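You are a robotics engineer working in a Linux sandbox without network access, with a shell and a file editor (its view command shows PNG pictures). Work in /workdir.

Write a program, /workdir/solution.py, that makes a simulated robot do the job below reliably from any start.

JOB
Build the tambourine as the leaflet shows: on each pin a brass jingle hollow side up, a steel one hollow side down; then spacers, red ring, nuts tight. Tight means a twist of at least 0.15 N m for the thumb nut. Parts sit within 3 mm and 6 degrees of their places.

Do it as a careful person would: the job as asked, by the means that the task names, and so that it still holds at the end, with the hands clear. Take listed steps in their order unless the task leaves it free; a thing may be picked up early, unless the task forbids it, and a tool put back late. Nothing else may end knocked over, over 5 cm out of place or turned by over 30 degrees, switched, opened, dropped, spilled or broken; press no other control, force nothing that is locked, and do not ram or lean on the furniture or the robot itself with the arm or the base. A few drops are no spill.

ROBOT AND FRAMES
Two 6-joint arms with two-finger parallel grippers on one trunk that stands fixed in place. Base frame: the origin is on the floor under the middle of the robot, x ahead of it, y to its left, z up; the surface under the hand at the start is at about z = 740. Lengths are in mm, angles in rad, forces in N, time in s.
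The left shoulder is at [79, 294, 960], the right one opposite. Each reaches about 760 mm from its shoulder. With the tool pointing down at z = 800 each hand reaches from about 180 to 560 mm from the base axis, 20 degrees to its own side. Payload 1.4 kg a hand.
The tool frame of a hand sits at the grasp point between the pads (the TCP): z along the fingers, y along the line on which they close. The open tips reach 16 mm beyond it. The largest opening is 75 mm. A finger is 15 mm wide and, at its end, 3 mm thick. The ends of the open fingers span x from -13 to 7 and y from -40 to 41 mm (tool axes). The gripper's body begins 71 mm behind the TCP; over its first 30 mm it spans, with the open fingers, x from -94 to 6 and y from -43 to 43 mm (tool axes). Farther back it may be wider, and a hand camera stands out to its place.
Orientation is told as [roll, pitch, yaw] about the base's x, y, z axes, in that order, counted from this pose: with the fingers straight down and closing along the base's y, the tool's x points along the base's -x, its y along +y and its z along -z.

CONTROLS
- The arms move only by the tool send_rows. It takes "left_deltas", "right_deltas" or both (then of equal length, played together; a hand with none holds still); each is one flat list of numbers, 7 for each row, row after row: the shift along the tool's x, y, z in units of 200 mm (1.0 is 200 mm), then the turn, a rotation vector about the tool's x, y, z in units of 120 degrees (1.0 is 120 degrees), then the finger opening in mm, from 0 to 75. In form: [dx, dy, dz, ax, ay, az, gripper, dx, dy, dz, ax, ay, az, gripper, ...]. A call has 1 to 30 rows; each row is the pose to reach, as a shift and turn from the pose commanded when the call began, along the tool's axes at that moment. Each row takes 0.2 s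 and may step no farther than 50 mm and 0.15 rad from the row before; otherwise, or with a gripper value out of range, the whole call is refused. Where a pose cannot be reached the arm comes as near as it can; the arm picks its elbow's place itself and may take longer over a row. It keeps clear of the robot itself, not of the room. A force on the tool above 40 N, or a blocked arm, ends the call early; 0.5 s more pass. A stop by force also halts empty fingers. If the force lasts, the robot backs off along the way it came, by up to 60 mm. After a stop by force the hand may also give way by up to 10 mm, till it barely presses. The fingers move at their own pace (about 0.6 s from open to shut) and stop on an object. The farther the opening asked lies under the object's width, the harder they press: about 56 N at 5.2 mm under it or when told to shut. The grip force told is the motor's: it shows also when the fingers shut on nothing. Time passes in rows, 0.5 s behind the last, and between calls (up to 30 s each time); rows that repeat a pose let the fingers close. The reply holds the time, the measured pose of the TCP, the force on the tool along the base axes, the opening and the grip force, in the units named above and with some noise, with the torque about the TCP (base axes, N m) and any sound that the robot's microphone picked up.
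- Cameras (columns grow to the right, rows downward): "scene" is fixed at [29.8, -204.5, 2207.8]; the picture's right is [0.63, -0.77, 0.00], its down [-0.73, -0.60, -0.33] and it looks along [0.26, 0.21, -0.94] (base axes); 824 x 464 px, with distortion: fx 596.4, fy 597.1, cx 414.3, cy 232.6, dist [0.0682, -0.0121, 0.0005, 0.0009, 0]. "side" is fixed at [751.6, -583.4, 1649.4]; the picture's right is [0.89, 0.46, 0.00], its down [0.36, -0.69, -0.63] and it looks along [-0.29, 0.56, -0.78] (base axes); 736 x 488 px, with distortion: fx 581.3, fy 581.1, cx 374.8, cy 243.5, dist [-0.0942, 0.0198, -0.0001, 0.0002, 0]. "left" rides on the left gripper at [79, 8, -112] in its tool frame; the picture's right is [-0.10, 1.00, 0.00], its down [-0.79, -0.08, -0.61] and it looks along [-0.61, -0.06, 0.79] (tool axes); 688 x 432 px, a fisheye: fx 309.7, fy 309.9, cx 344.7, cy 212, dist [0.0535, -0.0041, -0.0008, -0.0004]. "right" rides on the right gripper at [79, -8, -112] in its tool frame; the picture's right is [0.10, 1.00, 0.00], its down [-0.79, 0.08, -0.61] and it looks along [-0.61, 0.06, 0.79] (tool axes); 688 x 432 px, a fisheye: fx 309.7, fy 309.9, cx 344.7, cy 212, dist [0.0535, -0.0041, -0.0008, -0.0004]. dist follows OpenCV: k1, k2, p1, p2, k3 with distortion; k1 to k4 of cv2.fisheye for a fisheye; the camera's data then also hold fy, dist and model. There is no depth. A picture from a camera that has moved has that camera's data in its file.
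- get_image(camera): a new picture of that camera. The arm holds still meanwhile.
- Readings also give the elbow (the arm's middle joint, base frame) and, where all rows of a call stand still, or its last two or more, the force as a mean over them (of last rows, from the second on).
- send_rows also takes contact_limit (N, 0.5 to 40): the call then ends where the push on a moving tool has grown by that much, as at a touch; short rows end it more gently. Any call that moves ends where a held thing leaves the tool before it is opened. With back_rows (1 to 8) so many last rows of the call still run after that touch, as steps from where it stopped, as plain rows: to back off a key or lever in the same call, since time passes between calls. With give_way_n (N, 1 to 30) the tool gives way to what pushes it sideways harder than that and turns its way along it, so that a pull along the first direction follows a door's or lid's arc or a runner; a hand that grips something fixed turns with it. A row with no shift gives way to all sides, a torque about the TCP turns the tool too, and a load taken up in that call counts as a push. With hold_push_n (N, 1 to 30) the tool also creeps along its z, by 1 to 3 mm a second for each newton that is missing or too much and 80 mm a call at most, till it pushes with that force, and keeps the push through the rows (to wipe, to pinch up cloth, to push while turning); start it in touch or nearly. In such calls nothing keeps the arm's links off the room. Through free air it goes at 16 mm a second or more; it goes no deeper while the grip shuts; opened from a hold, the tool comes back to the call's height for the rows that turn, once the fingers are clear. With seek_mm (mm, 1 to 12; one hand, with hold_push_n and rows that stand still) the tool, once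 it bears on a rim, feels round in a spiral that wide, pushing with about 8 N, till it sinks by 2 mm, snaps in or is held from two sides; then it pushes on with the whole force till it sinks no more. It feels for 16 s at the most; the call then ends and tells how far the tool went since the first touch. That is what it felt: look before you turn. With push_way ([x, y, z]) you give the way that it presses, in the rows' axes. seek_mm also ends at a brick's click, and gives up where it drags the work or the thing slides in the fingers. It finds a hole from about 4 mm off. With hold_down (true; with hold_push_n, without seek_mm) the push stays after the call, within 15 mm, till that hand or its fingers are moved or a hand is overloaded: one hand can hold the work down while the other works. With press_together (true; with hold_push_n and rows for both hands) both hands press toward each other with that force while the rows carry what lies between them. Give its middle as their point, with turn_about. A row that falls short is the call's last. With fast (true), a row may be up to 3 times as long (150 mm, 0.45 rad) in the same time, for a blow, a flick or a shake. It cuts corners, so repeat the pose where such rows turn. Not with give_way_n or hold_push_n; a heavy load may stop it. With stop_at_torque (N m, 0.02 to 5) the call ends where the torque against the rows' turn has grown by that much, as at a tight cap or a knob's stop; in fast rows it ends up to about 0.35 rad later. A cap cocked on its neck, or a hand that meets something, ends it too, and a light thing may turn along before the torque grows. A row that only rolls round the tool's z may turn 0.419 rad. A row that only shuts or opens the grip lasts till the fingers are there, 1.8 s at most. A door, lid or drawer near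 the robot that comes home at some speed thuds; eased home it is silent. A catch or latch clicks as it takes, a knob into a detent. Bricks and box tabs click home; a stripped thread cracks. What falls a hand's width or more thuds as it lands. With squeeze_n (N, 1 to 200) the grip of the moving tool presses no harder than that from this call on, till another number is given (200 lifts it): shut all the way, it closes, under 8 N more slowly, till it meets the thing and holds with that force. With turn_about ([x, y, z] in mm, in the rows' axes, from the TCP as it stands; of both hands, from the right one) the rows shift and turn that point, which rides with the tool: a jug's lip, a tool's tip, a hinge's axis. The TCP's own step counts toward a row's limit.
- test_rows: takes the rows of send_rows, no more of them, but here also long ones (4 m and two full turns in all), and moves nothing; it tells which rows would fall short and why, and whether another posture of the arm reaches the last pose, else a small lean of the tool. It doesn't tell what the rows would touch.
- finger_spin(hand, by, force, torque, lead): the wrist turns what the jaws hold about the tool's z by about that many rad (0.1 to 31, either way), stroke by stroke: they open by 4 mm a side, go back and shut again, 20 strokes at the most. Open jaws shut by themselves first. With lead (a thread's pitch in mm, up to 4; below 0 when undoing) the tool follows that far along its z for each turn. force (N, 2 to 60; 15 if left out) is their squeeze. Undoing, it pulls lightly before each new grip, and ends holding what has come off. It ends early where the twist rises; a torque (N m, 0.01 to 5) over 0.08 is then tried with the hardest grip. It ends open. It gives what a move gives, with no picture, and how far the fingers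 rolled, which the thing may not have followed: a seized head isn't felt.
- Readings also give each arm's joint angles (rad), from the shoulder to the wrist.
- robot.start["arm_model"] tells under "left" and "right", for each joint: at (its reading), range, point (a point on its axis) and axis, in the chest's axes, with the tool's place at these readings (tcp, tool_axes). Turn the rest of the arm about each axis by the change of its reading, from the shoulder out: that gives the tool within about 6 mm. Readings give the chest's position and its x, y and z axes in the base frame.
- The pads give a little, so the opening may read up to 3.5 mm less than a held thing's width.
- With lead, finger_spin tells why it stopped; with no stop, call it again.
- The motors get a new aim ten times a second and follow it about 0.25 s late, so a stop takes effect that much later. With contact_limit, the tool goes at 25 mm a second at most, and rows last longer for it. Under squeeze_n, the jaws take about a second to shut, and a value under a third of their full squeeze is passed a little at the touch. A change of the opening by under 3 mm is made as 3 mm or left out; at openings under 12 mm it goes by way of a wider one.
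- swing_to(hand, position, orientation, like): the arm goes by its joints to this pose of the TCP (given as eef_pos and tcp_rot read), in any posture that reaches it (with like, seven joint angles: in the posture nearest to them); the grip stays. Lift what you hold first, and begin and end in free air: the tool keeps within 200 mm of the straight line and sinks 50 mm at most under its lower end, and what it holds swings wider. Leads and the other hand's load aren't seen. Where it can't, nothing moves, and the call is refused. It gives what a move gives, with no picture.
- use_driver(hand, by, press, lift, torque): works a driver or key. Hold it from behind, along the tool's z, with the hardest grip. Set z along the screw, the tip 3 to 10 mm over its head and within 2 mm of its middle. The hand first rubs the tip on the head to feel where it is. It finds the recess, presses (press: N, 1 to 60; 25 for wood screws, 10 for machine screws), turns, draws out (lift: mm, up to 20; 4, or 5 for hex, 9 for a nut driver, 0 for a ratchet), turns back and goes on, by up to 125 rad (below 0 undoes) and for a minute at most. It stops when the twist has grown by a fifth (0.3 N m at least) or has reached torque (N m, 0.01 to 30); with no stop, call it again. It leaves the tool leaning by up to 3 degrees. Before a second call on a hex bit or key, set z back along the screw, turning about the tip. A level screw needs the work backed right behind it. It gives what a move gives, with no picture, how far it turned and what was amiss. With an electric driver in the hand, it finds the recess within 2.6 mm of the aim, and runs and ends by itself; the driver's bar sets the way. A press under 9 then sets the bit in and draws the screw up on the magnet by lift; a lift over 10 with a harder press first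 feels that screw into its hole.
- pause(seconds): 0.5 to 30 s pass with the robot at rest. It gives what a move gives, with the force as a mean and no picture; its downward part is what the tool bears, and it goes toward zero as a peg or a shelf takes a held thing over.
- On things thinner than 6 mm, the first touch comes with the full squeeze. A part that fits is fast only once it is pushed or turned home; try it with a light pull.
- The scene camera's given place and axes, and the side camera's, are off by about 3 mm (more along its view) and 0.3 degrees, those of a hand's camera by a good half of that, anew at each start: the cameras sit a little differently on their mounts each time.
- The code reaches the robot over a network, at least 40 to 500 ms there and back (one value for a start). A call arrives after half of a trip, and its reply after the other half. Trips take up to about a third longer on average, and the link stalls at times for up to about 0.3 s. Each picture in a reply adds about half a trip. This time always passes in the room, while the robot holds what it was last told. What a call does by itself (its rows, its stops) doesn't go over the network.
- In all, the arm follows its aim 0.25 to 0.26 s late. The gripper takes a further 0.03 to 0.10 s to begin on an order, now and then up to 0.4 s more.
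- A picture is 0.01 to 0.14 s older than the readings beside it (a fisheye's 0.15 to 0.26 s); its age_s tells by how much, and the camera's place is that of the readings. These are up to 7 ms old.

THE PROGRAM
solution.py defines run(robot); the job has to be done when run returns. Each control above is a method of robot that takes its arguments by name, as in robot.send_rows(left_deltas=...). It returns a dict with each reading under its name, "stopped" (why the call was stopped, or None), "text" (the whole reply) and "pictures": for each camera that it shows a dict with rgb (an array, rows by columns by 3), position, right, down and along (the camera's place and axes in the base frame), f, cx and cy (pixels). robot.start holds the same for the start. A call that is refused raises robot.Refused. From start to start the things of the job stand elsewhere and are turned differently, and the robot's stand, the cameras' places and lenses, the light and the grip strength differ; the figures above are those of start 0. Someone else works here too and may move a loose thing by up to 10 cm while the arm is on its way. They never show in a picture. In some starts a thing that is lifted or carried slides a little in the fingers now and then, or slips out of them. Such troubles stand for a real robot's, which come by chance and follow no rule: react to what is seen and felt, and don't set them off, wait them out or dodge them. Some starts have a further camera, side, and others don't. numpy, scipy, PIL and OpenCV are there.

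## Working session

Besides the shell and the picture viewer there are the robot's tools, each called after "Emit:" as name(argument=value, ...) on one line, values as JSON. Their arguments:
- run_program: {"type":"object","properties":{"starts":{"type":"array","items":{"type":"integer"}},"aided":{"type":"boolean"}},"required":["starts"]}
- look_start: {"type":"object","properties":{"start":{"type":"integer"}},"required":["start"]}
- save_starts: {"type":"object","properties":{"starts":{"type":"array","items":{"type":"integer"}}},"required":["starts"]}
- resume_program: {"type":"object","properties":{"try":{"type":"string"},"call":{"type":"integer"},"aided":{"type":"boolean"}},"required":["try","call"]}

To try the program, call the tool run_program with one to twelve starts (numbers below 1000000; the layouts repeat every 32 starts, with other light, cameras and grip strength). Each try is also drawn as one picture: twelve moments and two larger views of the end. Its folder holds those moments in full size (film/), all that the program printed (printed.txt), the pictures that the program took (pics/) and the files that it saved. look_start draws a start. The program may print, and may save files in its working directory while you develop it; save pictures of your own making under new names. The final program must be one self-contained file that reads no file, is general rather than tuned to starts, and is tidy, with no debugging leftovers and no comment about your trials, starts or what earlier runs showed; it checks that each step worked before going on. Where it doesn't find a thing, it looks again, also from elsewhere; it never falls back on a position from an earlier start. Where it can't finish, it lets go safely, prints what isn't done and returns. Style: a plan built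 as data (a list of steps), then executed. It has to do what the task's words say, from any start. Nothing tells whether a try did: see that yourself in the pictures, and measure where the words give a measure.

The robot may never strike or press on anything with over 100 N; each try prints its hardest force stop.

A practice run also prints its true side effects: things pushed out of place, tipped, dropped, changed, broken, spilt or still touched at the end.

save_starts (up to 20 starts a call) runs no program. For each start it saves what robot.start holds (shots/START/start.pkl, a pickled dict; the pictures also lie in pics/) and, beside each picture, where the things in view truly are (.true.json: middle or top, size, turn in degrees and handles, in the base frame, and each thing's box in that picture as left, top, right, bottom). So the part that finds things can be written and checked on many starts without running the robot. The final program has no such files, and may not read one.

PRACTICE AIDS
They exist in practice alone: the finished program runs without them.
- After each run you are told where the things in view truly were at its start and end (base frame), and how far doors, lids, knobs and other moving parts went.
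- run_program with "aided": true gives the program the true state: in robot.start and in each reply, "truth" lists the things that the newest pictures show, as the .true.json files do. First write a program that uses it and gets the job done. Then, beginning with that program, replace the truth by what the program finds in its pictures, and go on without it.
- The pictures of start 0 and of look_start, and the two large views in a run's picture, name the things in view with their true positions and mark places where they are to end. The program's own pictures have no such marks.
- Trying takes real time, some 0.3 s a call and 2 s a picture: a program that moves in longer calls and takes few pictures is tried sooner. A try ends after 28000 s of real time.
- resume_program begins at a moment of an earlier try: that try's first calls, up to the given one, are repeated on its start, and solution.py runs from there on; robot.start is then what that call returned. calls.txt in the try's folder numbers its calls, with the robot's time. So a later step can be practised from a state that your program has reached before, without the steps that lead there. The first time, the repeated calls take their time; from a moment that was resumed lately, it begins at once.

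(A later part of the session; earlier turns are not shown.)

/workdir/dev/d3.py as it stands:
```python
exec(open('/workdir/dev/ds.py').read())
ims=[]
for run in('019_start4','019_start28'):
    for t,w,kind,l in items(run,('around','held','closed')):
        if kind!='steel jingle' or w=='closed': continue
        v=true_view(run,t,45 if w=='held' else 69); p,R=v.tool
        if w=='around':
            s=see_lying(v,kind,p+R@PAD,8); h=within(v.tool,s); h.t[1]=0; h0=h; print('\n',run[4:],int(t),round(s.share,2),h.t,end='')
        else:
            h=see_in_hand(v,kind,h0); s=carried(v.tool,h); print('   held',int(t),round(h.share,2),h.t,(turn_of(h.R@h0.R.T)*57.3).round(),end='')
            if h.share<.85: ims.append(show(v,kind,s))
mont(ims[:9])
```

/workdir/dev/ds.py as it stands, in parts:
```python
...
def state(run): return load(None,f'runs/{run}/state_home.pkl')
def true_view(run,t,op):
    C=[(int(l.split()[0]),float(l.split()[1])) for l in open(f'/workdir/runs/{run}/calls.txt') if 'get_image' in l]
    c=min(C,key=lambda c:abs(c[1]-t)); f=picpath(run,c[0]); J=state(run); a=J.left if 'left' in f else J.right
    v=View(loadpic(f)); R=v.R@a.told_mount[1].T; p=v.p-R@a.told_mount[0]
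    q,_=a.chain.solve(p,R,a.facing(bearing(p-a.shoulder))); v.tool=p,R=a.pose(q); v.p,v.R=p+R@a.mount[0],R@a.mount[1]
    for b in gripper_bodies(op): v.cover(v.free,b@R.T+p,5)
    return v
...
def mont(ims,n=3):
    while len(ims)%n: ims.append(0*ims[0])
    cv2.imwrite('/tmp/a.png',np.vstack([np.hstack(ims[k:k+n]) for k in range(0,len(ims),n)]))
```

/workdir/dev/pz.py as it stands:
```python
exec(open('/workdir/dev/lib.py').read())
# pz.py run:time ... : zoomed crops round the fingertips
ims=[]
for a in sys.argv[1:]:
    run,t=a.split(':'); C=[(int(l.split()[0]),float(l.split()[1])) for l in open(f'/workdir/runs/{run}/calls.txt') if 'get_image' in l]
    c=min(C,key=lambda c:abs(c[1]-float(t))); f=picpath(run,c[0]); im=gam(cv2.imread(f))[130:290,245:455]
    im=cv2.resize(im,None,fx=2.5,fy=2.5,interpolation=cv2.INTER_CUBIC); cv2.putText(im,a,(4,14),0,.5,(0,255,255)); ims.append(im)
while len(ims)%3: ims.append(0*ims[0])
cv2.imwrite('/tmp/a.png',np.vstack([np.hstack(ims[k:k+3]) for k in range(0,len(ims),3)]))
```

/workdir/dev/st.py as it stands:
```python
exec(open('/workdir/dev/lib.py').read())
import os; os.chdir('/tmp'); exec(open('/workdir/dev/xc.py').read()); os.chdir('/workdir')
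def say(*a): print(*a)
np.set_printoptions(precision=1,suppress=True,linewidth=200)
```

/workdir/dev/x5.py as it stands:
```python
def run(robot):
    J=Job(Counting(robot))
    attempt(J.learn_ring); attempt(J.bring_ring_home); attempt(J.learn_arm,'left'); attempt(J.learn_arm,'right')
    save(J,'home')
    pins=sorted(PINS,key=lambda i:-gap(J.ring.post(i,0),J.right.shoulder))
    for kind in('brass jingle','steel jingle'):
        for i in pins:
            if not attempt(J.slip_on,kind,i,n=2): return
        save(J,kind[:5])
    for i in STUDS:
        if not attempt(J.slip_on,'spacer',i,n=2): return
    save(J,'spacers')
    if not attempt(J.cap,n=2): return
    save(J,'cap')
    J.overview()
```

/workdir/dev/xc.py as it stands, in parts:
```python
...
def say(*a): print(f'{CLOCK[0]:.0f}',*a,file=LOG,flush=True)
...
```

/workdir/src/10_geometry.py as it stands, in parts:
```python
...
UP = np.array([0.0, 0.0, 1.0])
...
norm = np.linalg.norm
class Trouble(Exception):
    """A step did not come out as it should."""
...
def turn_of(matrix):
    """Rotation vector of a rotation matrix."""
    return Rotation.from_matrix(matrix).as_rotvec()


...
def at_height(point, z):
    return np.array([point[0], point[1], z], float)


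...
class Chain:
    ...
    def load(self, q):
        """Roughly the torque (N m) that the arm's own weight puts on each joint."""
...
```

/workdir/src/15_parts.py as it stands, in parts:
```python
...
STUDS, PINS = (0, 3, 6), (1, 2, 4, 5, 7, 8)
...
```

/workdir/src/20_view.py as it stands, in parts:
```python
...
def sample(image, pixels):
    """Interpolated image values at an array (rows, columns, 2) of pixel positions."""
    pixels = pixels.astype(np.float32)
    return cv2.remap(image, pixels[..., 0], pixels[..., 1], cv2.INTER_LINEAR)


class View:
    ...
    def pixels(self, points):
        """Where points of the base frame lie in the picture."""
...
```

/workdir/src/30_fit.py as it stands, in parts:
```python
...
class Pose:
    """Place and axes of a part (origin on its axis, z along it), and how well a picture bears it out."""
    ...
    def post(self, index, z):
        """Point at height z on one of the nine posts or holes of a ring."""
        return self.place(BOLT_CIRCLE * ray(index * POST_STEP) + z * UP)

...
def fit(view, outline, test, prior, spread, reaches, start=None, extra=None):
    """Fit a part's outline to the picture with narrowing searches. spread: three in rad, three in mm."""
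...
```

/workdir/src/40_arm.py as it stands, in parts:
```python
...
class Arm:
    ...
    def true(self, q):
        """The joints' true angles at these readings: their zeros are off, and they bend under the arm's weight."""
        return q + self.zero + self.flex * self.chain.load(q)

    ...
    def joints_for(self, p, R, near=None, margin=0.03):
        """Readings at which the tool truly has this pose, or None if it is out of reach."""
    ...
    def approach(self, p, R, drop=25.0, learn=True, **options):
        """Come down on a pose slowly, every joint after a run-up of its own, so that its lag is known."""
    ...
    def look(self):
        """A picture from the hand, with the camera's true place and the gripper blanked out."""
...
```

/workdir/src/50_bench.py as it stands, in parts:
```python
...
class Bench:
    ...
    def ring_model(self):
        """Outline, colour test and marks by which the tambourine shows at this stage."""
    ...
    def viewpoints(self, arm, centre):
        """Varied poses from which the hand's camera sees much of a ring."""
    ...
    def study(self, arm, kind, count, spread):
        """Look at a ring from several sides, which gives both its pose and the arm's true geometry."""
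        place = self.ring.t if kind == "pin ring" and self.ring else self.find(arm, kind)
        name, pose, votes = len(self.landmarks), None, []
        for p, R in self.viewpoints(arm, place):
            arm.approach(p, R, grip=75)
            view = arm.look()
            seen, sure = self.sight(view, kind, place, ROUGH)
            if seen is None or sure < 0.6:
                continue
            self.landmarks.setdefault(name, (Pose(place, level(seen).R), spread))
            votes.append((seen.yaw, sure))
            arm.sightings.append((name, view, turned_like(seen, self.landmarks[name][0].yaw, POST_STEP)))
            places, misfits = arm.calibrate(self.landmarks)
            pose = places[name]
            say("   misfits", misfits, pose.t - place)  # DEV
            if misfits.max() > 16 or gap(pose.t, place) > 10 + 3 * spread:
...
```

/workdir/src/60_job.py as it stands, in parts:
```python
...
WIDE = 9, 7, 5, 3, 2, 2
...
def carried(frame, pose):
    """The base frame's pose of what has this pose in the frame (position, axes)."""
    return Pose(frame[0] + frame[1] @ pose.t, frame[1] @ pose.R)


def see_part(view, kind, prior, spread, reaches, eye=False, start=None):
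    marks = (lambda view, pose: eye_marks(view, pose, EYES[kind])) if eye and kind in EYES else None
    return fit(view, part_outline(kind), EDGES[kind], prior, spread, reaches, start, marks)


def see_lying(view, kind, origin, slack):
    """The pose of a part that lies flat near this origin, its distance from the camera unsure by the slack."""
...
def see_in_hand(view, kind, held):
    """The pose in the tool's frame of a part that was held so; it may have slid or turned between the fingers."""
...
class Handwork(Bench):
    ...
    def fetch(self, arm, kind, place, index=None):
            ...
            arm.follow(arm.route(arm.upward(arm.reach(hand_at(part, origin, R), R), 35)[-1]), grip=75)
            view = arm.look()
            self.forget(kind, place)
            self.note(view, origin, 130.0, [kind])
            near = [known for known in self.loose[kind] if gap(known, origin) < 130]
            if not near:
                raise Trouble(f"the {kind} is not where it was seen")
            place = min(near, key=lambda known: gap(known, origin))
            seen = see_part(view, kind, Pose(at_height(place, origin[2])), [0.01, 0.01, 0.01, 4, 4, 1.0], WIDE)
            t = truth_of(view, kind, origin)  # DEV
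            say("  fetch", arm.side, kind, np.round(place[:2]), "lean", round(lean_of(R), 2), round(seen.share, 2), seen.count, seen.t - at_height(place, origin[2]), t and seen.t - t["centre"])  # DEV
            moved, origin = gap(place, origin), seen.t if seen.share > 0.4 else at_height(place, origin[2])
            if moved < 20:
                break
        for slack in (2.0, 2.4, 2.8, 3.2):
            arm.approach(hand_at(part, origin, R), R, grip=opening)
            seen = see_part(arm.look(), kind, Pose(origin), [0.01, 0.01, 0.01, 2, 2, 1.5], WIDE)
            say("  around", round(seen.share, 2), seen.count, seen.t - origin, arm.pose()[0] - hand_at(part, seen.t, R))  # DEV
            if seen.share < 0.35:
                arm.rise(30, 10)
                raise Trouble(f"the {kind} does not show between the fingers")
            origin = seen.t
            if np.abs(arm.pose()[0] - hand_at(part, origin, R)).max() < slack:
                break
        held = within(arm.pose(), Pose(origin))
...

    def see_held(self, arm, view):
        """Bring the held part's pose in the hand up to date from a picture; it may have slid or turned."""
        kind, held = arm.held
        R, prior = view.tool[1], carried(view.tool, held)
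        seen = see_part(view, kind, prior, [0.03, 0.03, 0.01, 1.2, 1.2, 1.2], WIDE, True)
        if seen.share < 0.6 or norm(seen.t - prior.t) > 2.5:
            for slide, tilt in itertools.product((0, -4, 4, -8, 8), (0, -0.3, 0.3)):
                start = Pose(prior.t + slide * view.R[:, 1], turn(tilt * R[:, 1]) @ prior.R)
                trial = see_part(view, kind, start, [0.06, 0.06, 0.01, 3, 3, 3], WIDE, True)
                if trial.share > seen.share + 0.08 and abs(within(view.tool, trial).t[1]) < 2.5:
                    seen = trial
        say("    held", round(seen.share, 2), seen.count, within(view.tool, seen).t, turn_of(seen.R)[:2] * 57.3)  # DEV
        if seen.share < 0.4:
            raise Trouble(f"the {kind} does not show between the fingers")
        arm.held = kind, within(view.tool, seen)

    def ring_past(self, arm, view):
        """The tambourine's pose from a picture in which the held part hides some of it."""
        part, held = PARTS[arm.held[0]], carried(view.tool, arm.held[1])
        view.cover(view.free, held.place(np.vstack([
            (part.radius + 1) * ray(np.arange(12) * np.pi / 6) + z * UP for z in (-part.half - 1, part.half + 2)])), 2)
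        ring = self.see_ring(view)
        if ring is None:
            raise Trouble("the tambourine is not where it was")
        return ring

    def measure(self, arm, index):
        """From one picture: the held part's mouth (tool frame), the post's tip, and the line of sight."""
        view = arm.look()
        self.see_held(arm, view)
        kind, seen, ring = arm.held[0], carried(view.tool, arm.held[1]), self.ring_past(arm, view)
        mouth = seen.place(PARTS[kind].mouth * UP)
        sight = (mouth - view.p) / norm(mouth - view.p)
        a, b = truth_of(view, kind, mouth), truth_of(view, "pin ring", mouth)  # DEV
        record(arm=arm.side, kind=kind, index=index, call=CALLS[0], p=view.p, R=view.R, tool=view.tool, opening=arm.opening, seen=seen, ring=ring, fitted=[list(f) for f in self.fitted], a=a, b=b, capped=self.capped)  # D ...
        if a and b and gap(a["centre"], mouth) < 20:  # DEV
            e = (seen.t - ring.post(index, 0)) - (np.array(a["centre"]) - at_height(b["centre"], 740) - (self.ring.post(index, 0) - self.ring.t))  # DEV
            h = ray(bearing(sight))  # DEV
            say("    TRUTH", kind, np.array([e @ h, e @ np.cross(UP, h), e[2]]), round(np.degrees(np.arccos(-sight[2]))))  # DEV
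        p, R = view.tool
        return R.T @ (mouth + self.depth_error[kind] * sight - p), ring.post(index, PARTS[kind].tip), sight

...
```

View /tmp/a.png

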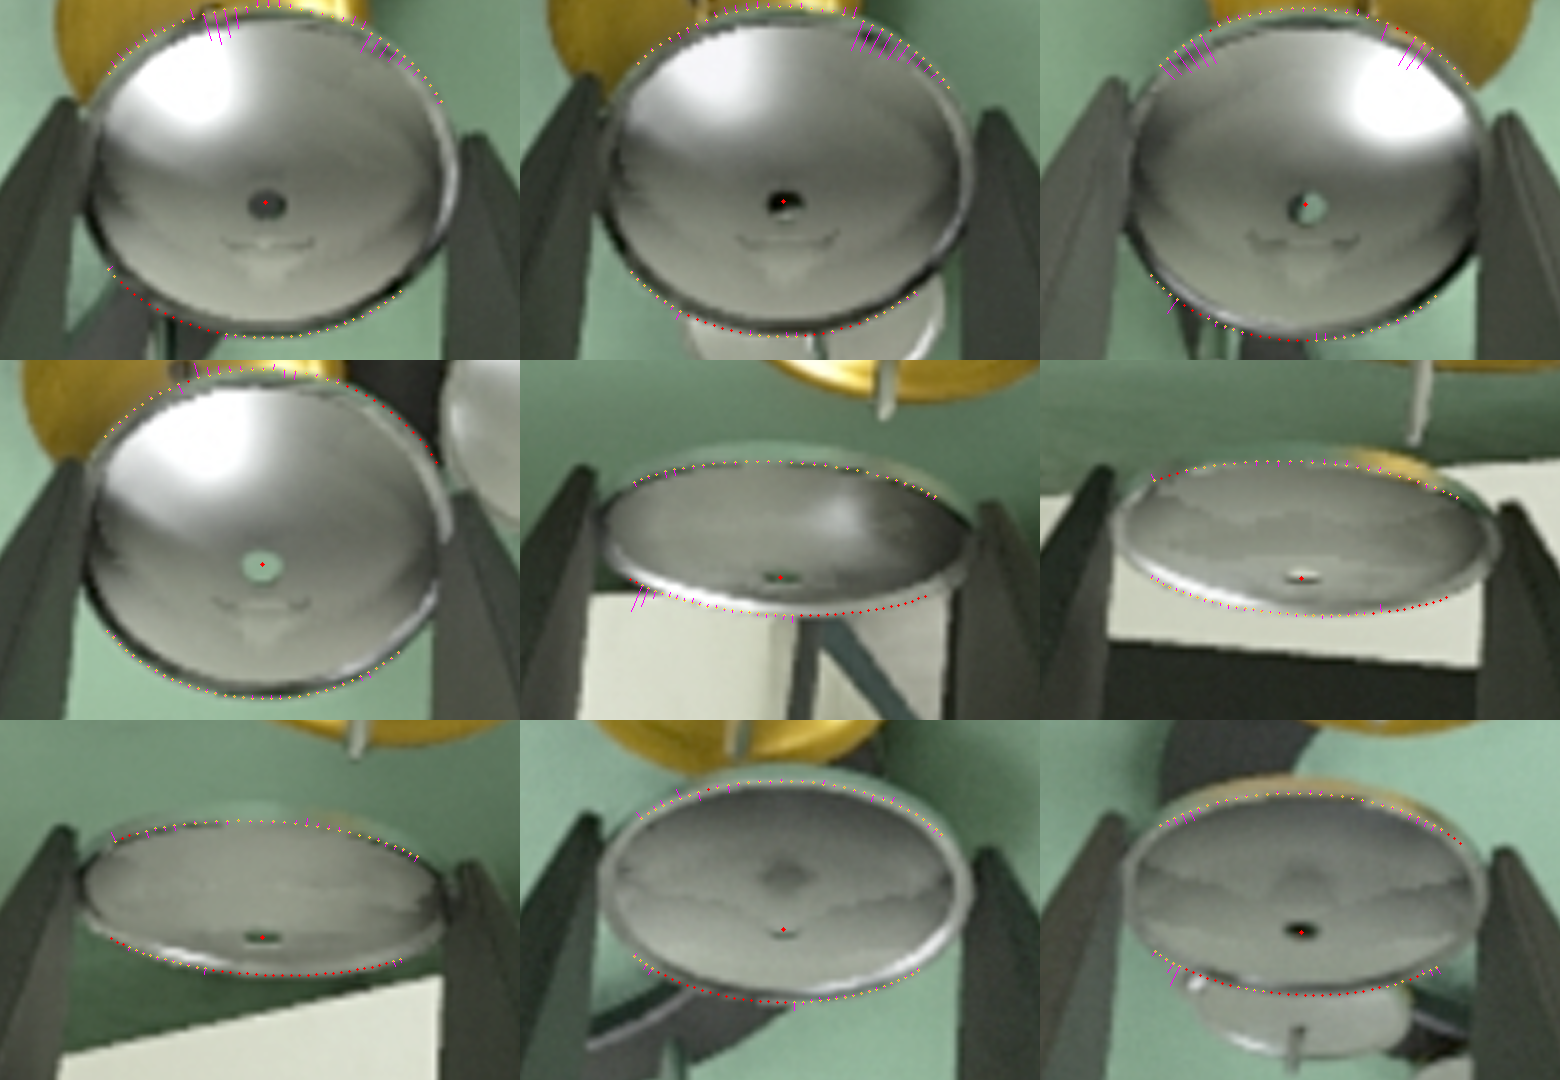

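```bash
cd /workdir && python - <<'E'
s=open('src/60_job.py').read()
s=s.replace("seen = see_part(view, kind, Pose(at_height(place, origin[2])), [0.01, 0.01, 0.01, 4, 4, 1.0], WIDE)","seen = see_lying(view, kind, at_height(place, origin[2]), 0.33 * part.radius)")
s=s.replace("seen = see_part(arm.look(), kind, Pose(origin), [0.01, 0.01, 0.01, 2, 2, 1.5], WIDE)","seen = see_lying(arm.look(), kind, origin, 0.2 * part.radius)")
a=s.index("    def see_held("); b=s.index("    def ring_past(")
s=s[:a]+s[b:]
s=s.replace('''        self.see_held(arm, view)
        kind, seen, ring = arm.held[0], carried(view.tool, arm.held[1]), self.ring_past(arm, view)
''','''        kind, held = arm.held[0], see_in_hand(view, *arm.held)
        say("    held", round(held.share, 2), held.count, held.t, turn_of(view.tool[1] @ held.R)[:2] * 57.3)  # DEV
        if held.share < 0.35:
            raise Trouble(f"the {kind} does not show between the fingers")
        arm.held = kind, held
        seen, ring = carried(view.tool, held), self.ring_past(arm, view)
''')
open('src/60_job.py','w').write(s)
s=open('src/50_bench.py').read()
s=s.replace('''        for p, R in self.viewpoints(arm, place):
            arm.approach(p, R, grip=75)
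''','''        for p, R in self.viewpoints(arm, place):
            if arm.joints_for(p, R) is None:
                continue
            arm.approach(p, R, grip=75)
''')
open('src/50_bench.py','w').write(s)
E
./build.sh dev/xc.py dev/x5.py
```

```text
(no output)
```

Emit:
run_program(starts=[4,28], aided=true)

```text
start 4: the program ran to its end; ended at 1008 s after 470 calls; force stops 0; side effects: none; picture: runs/020_start4/film.png
truly, at the start (base frame, mm): pin ring middle [522.0, 24.0, 763.0], turned -92.0 degrees; top ring middle [572.0, 277.0, 745.0], turned -81.0 degrees; brass jingle middle [342.0, -173.0, 761.0], turned -92.0 degrees; steel jingle middle [498.0, -178.0, 761.0], turned -92.0 degrees; brass jingle middle [340.0, -251.0, 761.0], turned -92.0 degrees; steel jingle middle [496.0, -256.0, 761.0], turned -92.0 degrees; brass jingle middle [337.0, -329.0, 761.0], turned -92.0 degrees; steel jingle middle [493.0, -334.0, 761.0], turned -92.0 degrees; brass jingle middle [420.0, -175.0, 761.0], turned -92.0 degrees; steel jingle middle [576.0, -180.0, 761.0], turned -92.0 degrees; brass jingle middle [418.0, -253.0, 761.0], turned -92.0 degrees; steel jingle middle [574.0, -258.0, 761.0], turned -92.0 degrees; brass jingle middle [415.0, -331.0, 761.0], turned -92.0 degrees; steel jingle middle [571.0, -336.0, 761.0], turned -92.0 degrees; spacer middle [364.0, 61.0, 748.0], turned -10.0 degrees; spacer middle [348.0, -51.0, 748.0], turned 53.0 degrees
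truly, at the end (base frame, mm): pin ring middle [329.0, 31.0, 763.0], turned -76.0 degrees; top ring middle [572.0, 277.0, 745.0], turned -81.0 degrees; brass jingle middle [407.0, -8.0, 755.0], turned -13.0 degrees; steel jingle middle [407.0, -8.0, 760.0], turned -2.0 degrees; brass jingle middle [323.0, 118.0, 755.0], turned -143.0 degrees; steel jingle middle [322.0, 118.0, 760.0], turned -140.0 degrees; brass jingle middle [381.0, 101.0, 755.0], turned 75.0 degrees; steel jingle middle [380.0, 101.0, 760.0], turned -154.0 degrees; brass jingle middle [256.0, -19.0, 755.0], turned -11.0 degrees; steel jingle middle [256.0, -19.0, 760.0], turned -15.0 degrees; brass jingle middle [242.0, 40.0, 755.0], turned 59.0 degrees; steel jingle middle [241.0, 40.0, 760.0], turned 59.0 degrees; brass jingle middle [364.0, -50.0, 755.0], turned -135.0 degrees; steel jingle middle [364.0, -50.0, 760.0], turned 132.0 degrees; spacer middle [268.0, 94.0, 760.0], turned -100.0 degrees; spacer middle [414.0, 52.0, 760.0], turned -41.0 degrees

start 28: the program ran to its end; ended at 886 s after 450 calls; force stops 0; side effects: tb spacer1 is still touched; picture: runs/020_start28/film.png
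truly, at the start (base frame, mm): pin ring middle [450.0, 118.0, 763.0], turned -90.0 degrees; top ring middle [605.0, 392.0, 745.0], turned 2.0 degrees; brass jingle middle [423.0, -121.0, 761.0], turned -70.0 degrees; steel jingle middle [569.0, -68.0, 761.0], turned -70.0 degrees; brass jingle middle [449.0, -194.0, 761.0], turned -70.0 degrees; steel jingle middle [596.0, -142.0, 761.0], turned -70.0 degrees; brass jingle middle [475.0, -268.0, 761.0], turned -70.0 degrees; steel jingle middle [622.0, -215.0, 761.0], turned -70.0 degrees; brass jingle middle [496.0, -95.0, 761.0], turned -70.0 degrees; steel jingle middle [643.0, -42.0, 761.0], turned -70.0 degrees; brass jingle middle [522.0, -168.0, 761.0], turned -70.0 degrees; steel jingle middle [669.0, -116.0, 761.0], turned -70.0 degrees; brass jingle middle [548.0, -242.0, 761.0], turned -70.0 degrees; steel jingle middle [695.0, -189.0, 761.0], turned -70.0 degrees; spacer middle [659.0, 220.0, 748.0], turned -109.0 degrees; spacer middle [607.0, 131.0, 748.0], turned -130.0 degrees
truly, at the end (base frame, mm): pin ring middle [340.0, 17.0, 763.0], turned -82.0 degrees; top ring middle [605.0, 392.0, 745.0], turned 2.0 degrees; brass jingle middle [343.0, 104.0, 755.0], turned -139.0 degrees; steel jingle middle [343.0, 104.0, 760.0], turned -135.0 degrees; brass jingle middle [399.0, 82.0, 755.0], turned -144.0 degrees; steel jingle middle [399.0, 82.0, 760.0], turned 40.0 degrees; brass jingle middle [414.0, -30.0, 755.0], turned 23.0 degrees; steel jingle middle [414.0, -31.0, 760.0], turned 18.0 degrees; brass jingle middle [366.0, -67.0, 755.0], turned 149.0 degrees; steel jingle middle [366.0, -67.0, 760.0], turned 29.0 degrees; brass jingle middle [254.0, 35.0, 755.0], turned -50.0 degrees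; steel jingle middle [255.0, 36.0, 760.0], turned 53.0 degrees; brass jingle middle [262.0, -24.0, 755.0], turned -54.0 degrees; steel jingle middle [262.0, -24.0, 760.0], turned 29.0 degrees; spacer middle [297.0, 90.0, 816.0], turned 147.0 degrees; spacer middle [237.0, 148.0, 747.0], turned 56.0 degrees
```

```bash
cd /workdir && for r in 020_start4 020_start28; do echo $r; grep -E "TROUBLE|SAVED" runs/$r/log.txt | cut -c1-120; awk '/SAVED steel/{exit} /   dip 8/{n++} END{print n" dips"}' runs/$r/log.txt; done;  awk '/SAVED steel/{f=1} f' runs/020_start28/log.txt | grep -vE "approach|nudge|TRUTH|ring" | cut -c1-140 | head -60;  awk '/SAVED spacers/{f=1} f' runs/020_start4/log.txt | grep -vE "approach|nudge" | cut -c1-160 | head -30
```

```text
020_start4
86 TROUBLE the left hand stopped: stopped in row 13 (left hand): the held thing left the tool; the commanded pose is now
222 SAVED home call 84
483 SAVED brass call 212
731 TROUBLE the fingers missed the steel jingle
770 SAVED steel call 349
1002 TROUBLE the spacer is not on post 6
1006 TROUBLE no spacer is within reach
18 dips
020_start28
157 SAVED home call 58
389 SAVED brass call 183
692 SAVED steel call 342
838 TROUBLE the spacer is not on post 3
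886 TROUBLE the spacer does not show between the fingers
18 dips
692 SAVED steel call 342
692 STEP slip_on ('spacer', 0) 0 call 342
702   fetch left spacer [311. 310.] lean 0.0 0.99 79 [ 2.3  0.  -6.1] [-294.   179.1   -6.1]
706   around 0.96 77 [ 1.5 -0.6 -0.9] [-3.1 -0.2  2. ]
710   around 0.96 77 [ 0.3 -0.2 -0.3] [-0.2  1.8  2.3]
713   closed 14.4 [-1.2 -1.9 14.3]
723     held 0.84 16 [ 0.4 -0.5 14.2] [-18.2 -15.2]
723    hover [ 57.9  24.1 -46.5] [ 2.1 -8.7 24.6]
727     held 0.86 18 [ 0.5 -0.8 14.1] [ 0.3 -3.4]
727    hover [48.8 10.4 46.7] [ 5.7 -7.6 20.4]
733    dip 8 [-1.  -1.7 -5.1] [-2.1  1.4  2.8]
733    contact [-0.9 -1.7 -5.1] 0.89 [-0.4  0.1  0. ]
741   seated spacer 0 0.6 48 [-2.8 -3.2  0.3] [-1.4 -0.2] ([607.0, 131.0, 748.0], 0, [740.0, 756.0])
741 STEP slip_on ('spacer', 3) 0 call 366
748   fetch left spacer [605. 129.] lean 0.48 0.82 66 [ 6.3 -2.  -7.1] [ 4.4 -3.8 -7.1]
752   around 0.82 66 [ 2.2  0.2 -0.3] [-1.9 -0.7  1.7]
754   closed 14.0 [ 0.6  1.2 16.6]
765     held 0.51 22 [ 3.  -0.2 22.7] [-0.8 -5.3]
765    hover [ 53.8  -9.1 101.6] [12.6 -5.7 15.6]
773    dip 8 [ 0.1 -5.7 -8.6] [-0.9  0.2 -0.4]
773    contact [-0.4 -5.4 -8.3] 0.33 [ 0.5 -0.4 -0. ]
775     held 0.53 23 [ 3.5 -0.2 22.6] [-3.8 -2.8]
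779    dip 8 [ 0.3 -4.9 -6. ] [0.1 0.6 0.6]
779    contact [ 0.1 -4.4 -5.7] 0.3 [ 0.2 -0.1  0.1]
781     held 0.5 22 [ 3.4  0.2 22.5] [-4.5 -3.1]
785    dip 8 [-0.5 -4.7 -6.9] [-0.7  1.2  1.4]
785    contact [-0.3 -4.1 -6.6] 0.4 [ 0.4 -0.  -0. ]
787     held 0.47 20 [ 4.3  0.  21.8] [-5.4 -3.9]
791    dip 8 [-1.8 -4.6 -7.6] [-0.3  0.7  0.3]
791    contact [-1.9 -4.5 -7.5] 0.28 [-0.1 -0.   0.2]
793     held 0.51 22 [ 4.7 -0.1 21.1] [-5.8 -4.3]
798    dip 8 [ 1.7 -4.3 -6.3] [0.1 0.7 0.3]
798    contact [ 1.2 -3.8 -6.1] 0.3 [-0.3  0.1  0.2]
800     held 0.46 21 [ 5.   0.3 26.1] [-27. -14.]
804     held 0.8 20 [ 0.3 -0.2 23.5] [-30.5 -15.8]
804    hover [ 89.8  43.4 -18.4] [  1.9 -15.9  25.4]
809     held 0.93 26 [ 1.1 -0.7 24.3] [-8.  -7.1]
809    hover [71.5  3.  31.5] [  6.  -10.7  20.1]
813     held 0.78 21 [ 0.5 -0.9 24.3] [-0.8 -5.2]
813    hover [82.5 12.4 19.1] [  4.3 -12.6  21.9]
819    dip 8 [-5.8 -4.1 -6.9] [-0.5  0.4  0.9]
819    contact [-4.8 -5.  -6.4] 0.74 [ 0.1 -0.  -0.1]
821     held 0.81 22 [ 0.3 -0.9 24.8] [ 2.4 -4.7]
824    dip 8 [ 0.7 -4.9 -7.7] [-0.7  0.5  0.5]
824    contact [-1.4 -3.8 -8.6] 0.74 [-0.  -0.  -0.1]
827     held 0.85 22 [-1.7 -0.9 28.7] [ 0.1 -1.4]
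830    dip 8 [-2.4 -2.6 -7.3] [-0.2 -0.1  1.2]
830    contact [-2.9 -2.4 -6.8] 0.82 [-0.1  0.  -0.1]
838   seated spacer 3 0.16 11 [-2.7 -3.5 -0. ] [ 0.4 -0.3] ([237.0, 148.0, 747.0], 90, [737.0, 758.0])
838 TROUBLE the spacer is not on post 3
838 STEP slip_on ('spacer', 3) 1 call 428
846   fetch left spacer [656. 216.] lean 0.54 0.82 66 [ 8.3 -1.4 -7.4] [ 5.1 -4.9 -7.4]
850   around 0.74 59 [ 2.8  3.3 -0.7] [-3.5 -2.8  0.8]
855   around 0.74 59 [ 0.4 -1.9 -0.5] [1.6 1.2 4.7]
860   around 0.75 60 [ 0.4  0.5 -0.1] [-0.4 -0.5  1.5]
862   closed 14.8 [ 2.2  0.6 15.8]
871     held 0.51 18 [ 2.  -0.2 15.6] [ 1.9 -4.4]
871    hover [79.6 -2.1 -4.4] [10.5 -6.4 23.4]
879    dip 8 [ 0.7 -4.1 -5.4] [-1.1  1.1  3.3]
879    contact [ 0.4 -3.1 -4.8] 0.76 [-0.6  1.   0. ]
```

```bash
cd /workdir && python - <<'E'
import json,glob
f=glob.glob('shots/28/**/*scene*.true.json',recursive=True)[0]; d=json.load(open(f)); d=d if isinstance(d,list) else d.get('things',d)
print([t for t in d if t['name']=='spacer'][0])
E
sed -n '/STEP bring/,/STEP learn_arm/p' runs/020_start4/log.txt | grep -v approach | cut -c1-150 | head -24; awk '/SAVED steel/{f=1} f' runs/020_start4/log.txt | grep -E "STEP|fetch|closed|seated|contact" | cut -c1-140 | head -40
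python dev/pz.py 020_start28:702 020_start28:710 020_start28:727 020_start28:741 020_start28:752 020_start28:765
```

```text
{'name': 'spacer', 'centre': [659.0, 220.0, 748.0], 'size': [16.0, 16.0, 16.0], 'yaw': -109.0, 'tilt': 0, 'foot_top_z': [740.0, 756.0], 'box': [293, 219, 301, 226]}
36 STEP bring_ring_home () 0 call 15
41 home [344.  20. 740.] 51.0
45   fetch left spacer [370.  62.] lean 0.0 0.85 68 [ 0.9 -0.8 -3.5] [ 6.5  0.7 -3.5]
49   around 0.92 74 [ 0.1 -1.5 -2. ] [-1.5  2.   1.5]
54   around 0.94 75 [ 0.6  0.3 -0.4] [ 0.4  1.  -1.1]
57   closed 14.1 [-1.4 -1.1 10.9]
74   fetch left spacer [354. -52.] lean 0.0 0.98 78 [ 2.2  0.  -5.3] [ 7.8 -0.9 -5.3]
78   around 1.0 80 [-0.  -1.  -0.2] [ 0.3  1.8 -0.5]
81   closed 15.0 [-0.4 -1.8 11.5]
86 ADRIFT left stopped in row 13 (left hand): the held thing left the tool; the commanded pose is now the measured one "ght_elbow: [46.2, -289.9, 1221
86 TROUBLE the left hand stopped: stopped in row 13 (left hand): the held thing left the tool; the commanded pose is now the measured one
86 STEP bring_ring_home () 1 call 37
91 home [344.  20. 740.] 1.0
96   lift pin ring 0.83 164 [-0.9 -3.4 -1.2] lean 0.0
102   closed 21.3
116 STEP learn_arm ('left',) 0 call 51
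770 STEP slip_on ('spacer', 0) 0 call 349
781   fetch left spacer [361. 186.] lean 0.0 0.94 75 [ 2.7 -1.5 -5.9] [ 5.   0.7 -5.9]
793   closed 14.1 [-0.5 -1.5 13.6]
817    contact [-0.5 -0.7 -9. ] 0.42 [-0.   0.1 -0. ]
826   seated spacer 0 0.9 72 [ 0.1 -0.4 -0.6] [-1.4  1.2] ([414.0, 52.0, 760.0], 0, [752.0, 768.0])
826 STEP slip_on ('spacer', 3) 0 call 375
834   fetch left spacer [412. 169.] lean 0.0 0.96 77 [ 2.5 -1.1 -5.6] [ 5.3 -0.9 -5.6]
846   closed 14.0 [-0.4 -1.2 12.8]
860    contact [-3.3 -3.2 -4.7] 0.67 [-0.   0.1 -0.1]
867    contact [-3.3 -2.9 -4.4] 0.62 [ 0.1  0.  -0. ]
876    contact [-3.4 -3.  -4.6] 0.62 [ 0.1  0.  -0. ]
887    contact [-4.5 -2.8 -4.4] 1.0 [ 0.   0.  -0.3]
896    contact [-1.2 -3.  -4.6] 0.62 [0.1 0.  0. ]
909    contact [-6.7 -2.8 -4.5] 1.0 [ 0.  -0.  -0.3]
933    contact [ 0.5 -1.  -5.4] 0.76 [ 0.1  0.  -0.1]
941   seated spacer 3 0.91 58 [-1.3  0.4 -0.3] [-0.7  1.9] ([268.0, 94.0, 760.0], 0, [752.0, 768.0])
941 STEP slip_on ('spacer', 6) 0 call 439
950   fetch left spacer [585. 422.] lean 0.42 1.0 80 [ 6.7  1.2 -6.7] [177.3 371.2 -18.7]
973   closed 14.3 [ 2.1 -1.4 14.2]
993    contact [ 0.9  2.2 -4.7] 0.63 [ 0.1 -0.2 -0. ]
1002   seated spacer 6 0.24 19 [-5.9  1.  -0.5] [-1.2 -0.2] ([414.0, 52.0, 760.0], 0, [752.0, 768.0])
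1002 STEP slip_on ('spacer', 6) 1 call 467
```

View /tmp/a.png

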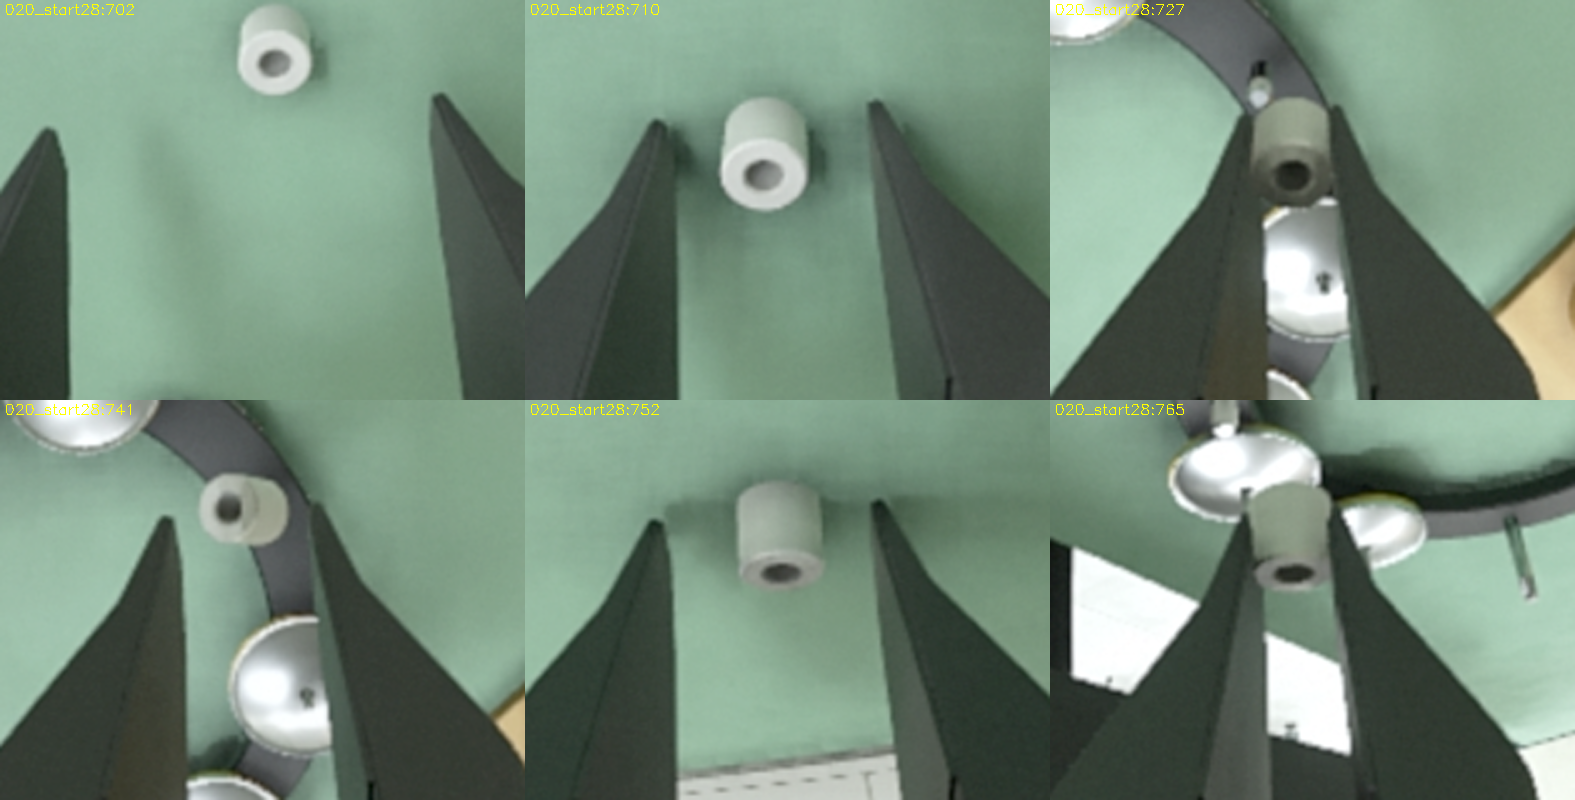

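```bash
cd /workdir && cat > dev/d4.py <<'E'
exec(open('/workdir/dev/ds.py').read())
ims=[]
run='020_start28'; J=state(run); J.fitted=[[] for _ in range(9)]
ts=[float(l.split()[0]) for l in open(f'runs/{run}/log.txt') if ' sight ' in l][4:]
for t in ts:
    v=true_view(run,t+.3,75); o,te,m=J.ring_model(); s=fit(v,o,te,J.ring,[.03,.03,.05,8,8,8],(9,5,3,2,2),extra=m)
    for i in range(9):
        top=47 if i in STUDS else 33.5; P=s.post(i,top); si=P-v.p; ang=np.degrees(np.arccos(-si[2]/norm(si))); u=v.pixels(P)
        if ang>52 and norm(si)<190 and sample(v.free,u[None,None])[0,0]>.99 and 30<u[0]<650 and 60<u[1]<370:
            sc=6; im=cv2.resize(gam(v.image[...,::-1]),None,fx=sc,fy=sc,interpolation=cv2.INTER_CUBIC).copy()
            side=np.cross(UP,si); side/=norm(side)
            for z in (0,10,12,top-2,top,top+2):
                for k in(-1,1): dot(im,v,s.post(i,z)+k*side*(4.5 if i in STUDS else 3),sc,(0,0,255) if z in(10,top) else (0,255,255),2)
            c=v.pixels(s.post(i,top/2+2)).astype(int)
            im=im[max(c[1]-55,0)*sc:,max(c[0]-32,0)*sc:][:110*sc,:64*sc]
            if im.shape[:2]==(110*sc,64*sc): ims.append(im.copy()); print(t,i,round(ang),round(norm(si)))
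mont(ims[:8],4)
E
python dev/d4.py
```

```text
141.0 4 52 181
```

View /tmp/a.png

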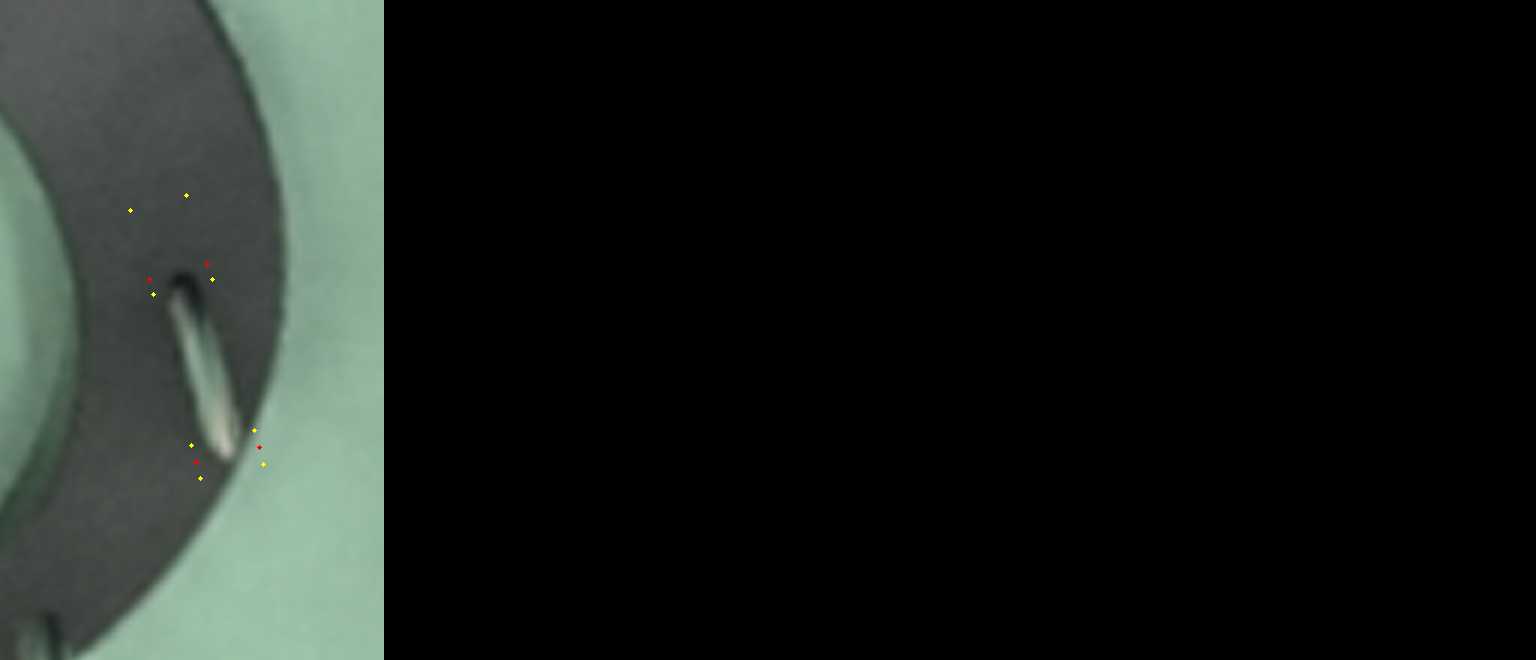

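```bash
cd /workdir && sed -i 's/if ang>52 and norm(si)<190/if ang>38 and norm(si)<200 and (i in STUDS or len(ims)%2)/; s/\[4:\]$/[0:]/; s/mont(ims\[:8\],4)/mont(ims[:5],5)/; s/sc=6/sc=5/' dev/d4.py && python dev/d4.py | tr '\n' ';'
```

```text
39.0 3 66 158;76.0 6 41 199;86.0 0 41 197;94.0 2 47 159;
```

View /tmp/a.png

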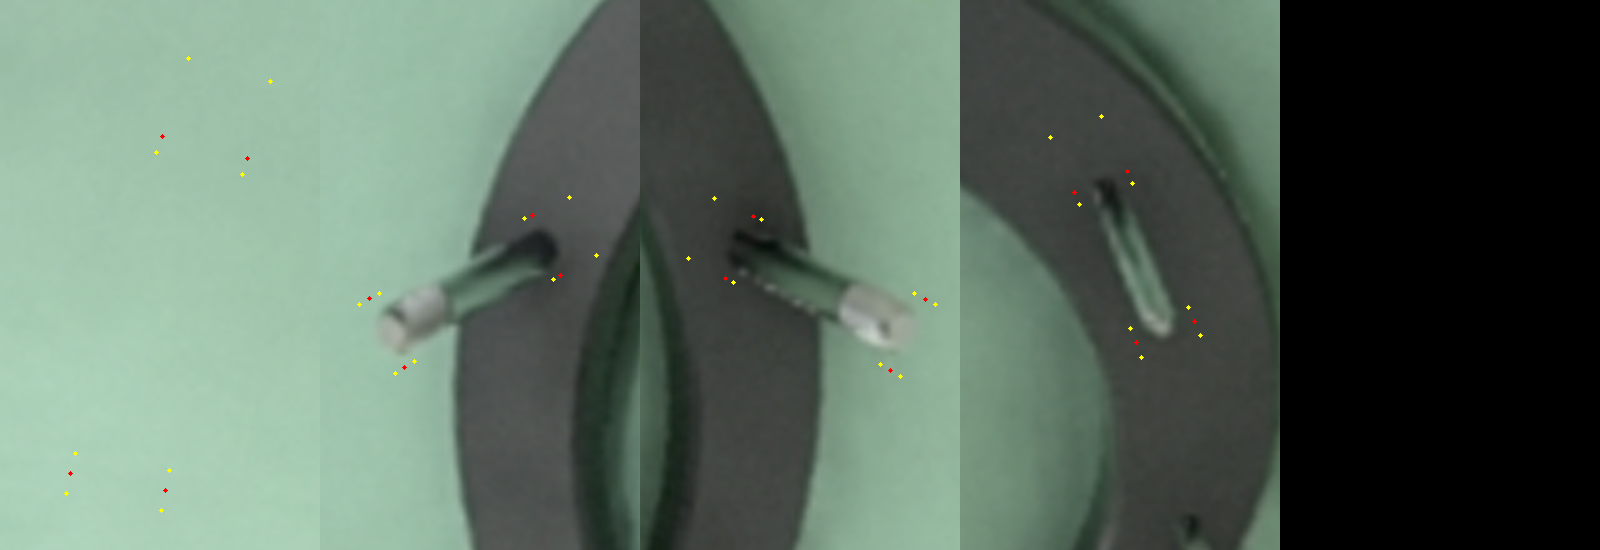

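```bash
cd /workdir && grep -n "RING_HEIGHT\|RED_SEAT" src/*.py | cut -c1-170
```

```text
src/15_parts.py:9:RING_OUT, RING_IN, RING_HEIGHT, BOLT_CIRCLE = 98.0, 76.0, 10.0, 87.0
src/15_parts.py:14:RED_SEAT = 26.0
src/30_fit.py:44:def ring_outline(low=None, top=RING_HEIGHT, hidden=()):
src/30_fit.py:195:def hole_marks(view, pose, holes=range(9), top=RING_HEIGHT):
src/30_fit.py:210:    pixels = view.pixels(pose.place(np.array([r * ray(angles) + RING_HEIGHT * UP for r in (85, 86, 87, 88, 89)])))
src/30_fit.py:218:    patches = {index: hole_patch(view, pose, index, RING_HEIGHT) for index in range(9)}
src/50_bench.py:110:                    found += [(*point[:2], 12, TABLE + RING_HEIGHT)
src/50_bench.py:138:            top = RED_SEAT + RING_HEIGHT
src/50_bench.py:139:            return (ring_outline(RED_SEAT, top, [disc for disc in hidden if disc[0][2] > top]), red_edge,
src/60_job.py:92:        rim = self.ring.t + BOLT_CIRCLE * ray(np.arange(36) * np.pi / 18) + RING_HEIGHT * UP
src/70_rings.py:118:        rim = self.ring.t + BOLT_CIRCLE * ray(np.arange(18) * np.pi / 9) + RED_SEAT * UP
src/70_rings.py:157:                for z in (0, RING_HEIGHT)])), 2)
src/70_rings.py:198:        arm.move(*hand_for(arm.held[1], Pose(below.place((RED_SEAT - 2) * UP), below.R)), 3)
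```

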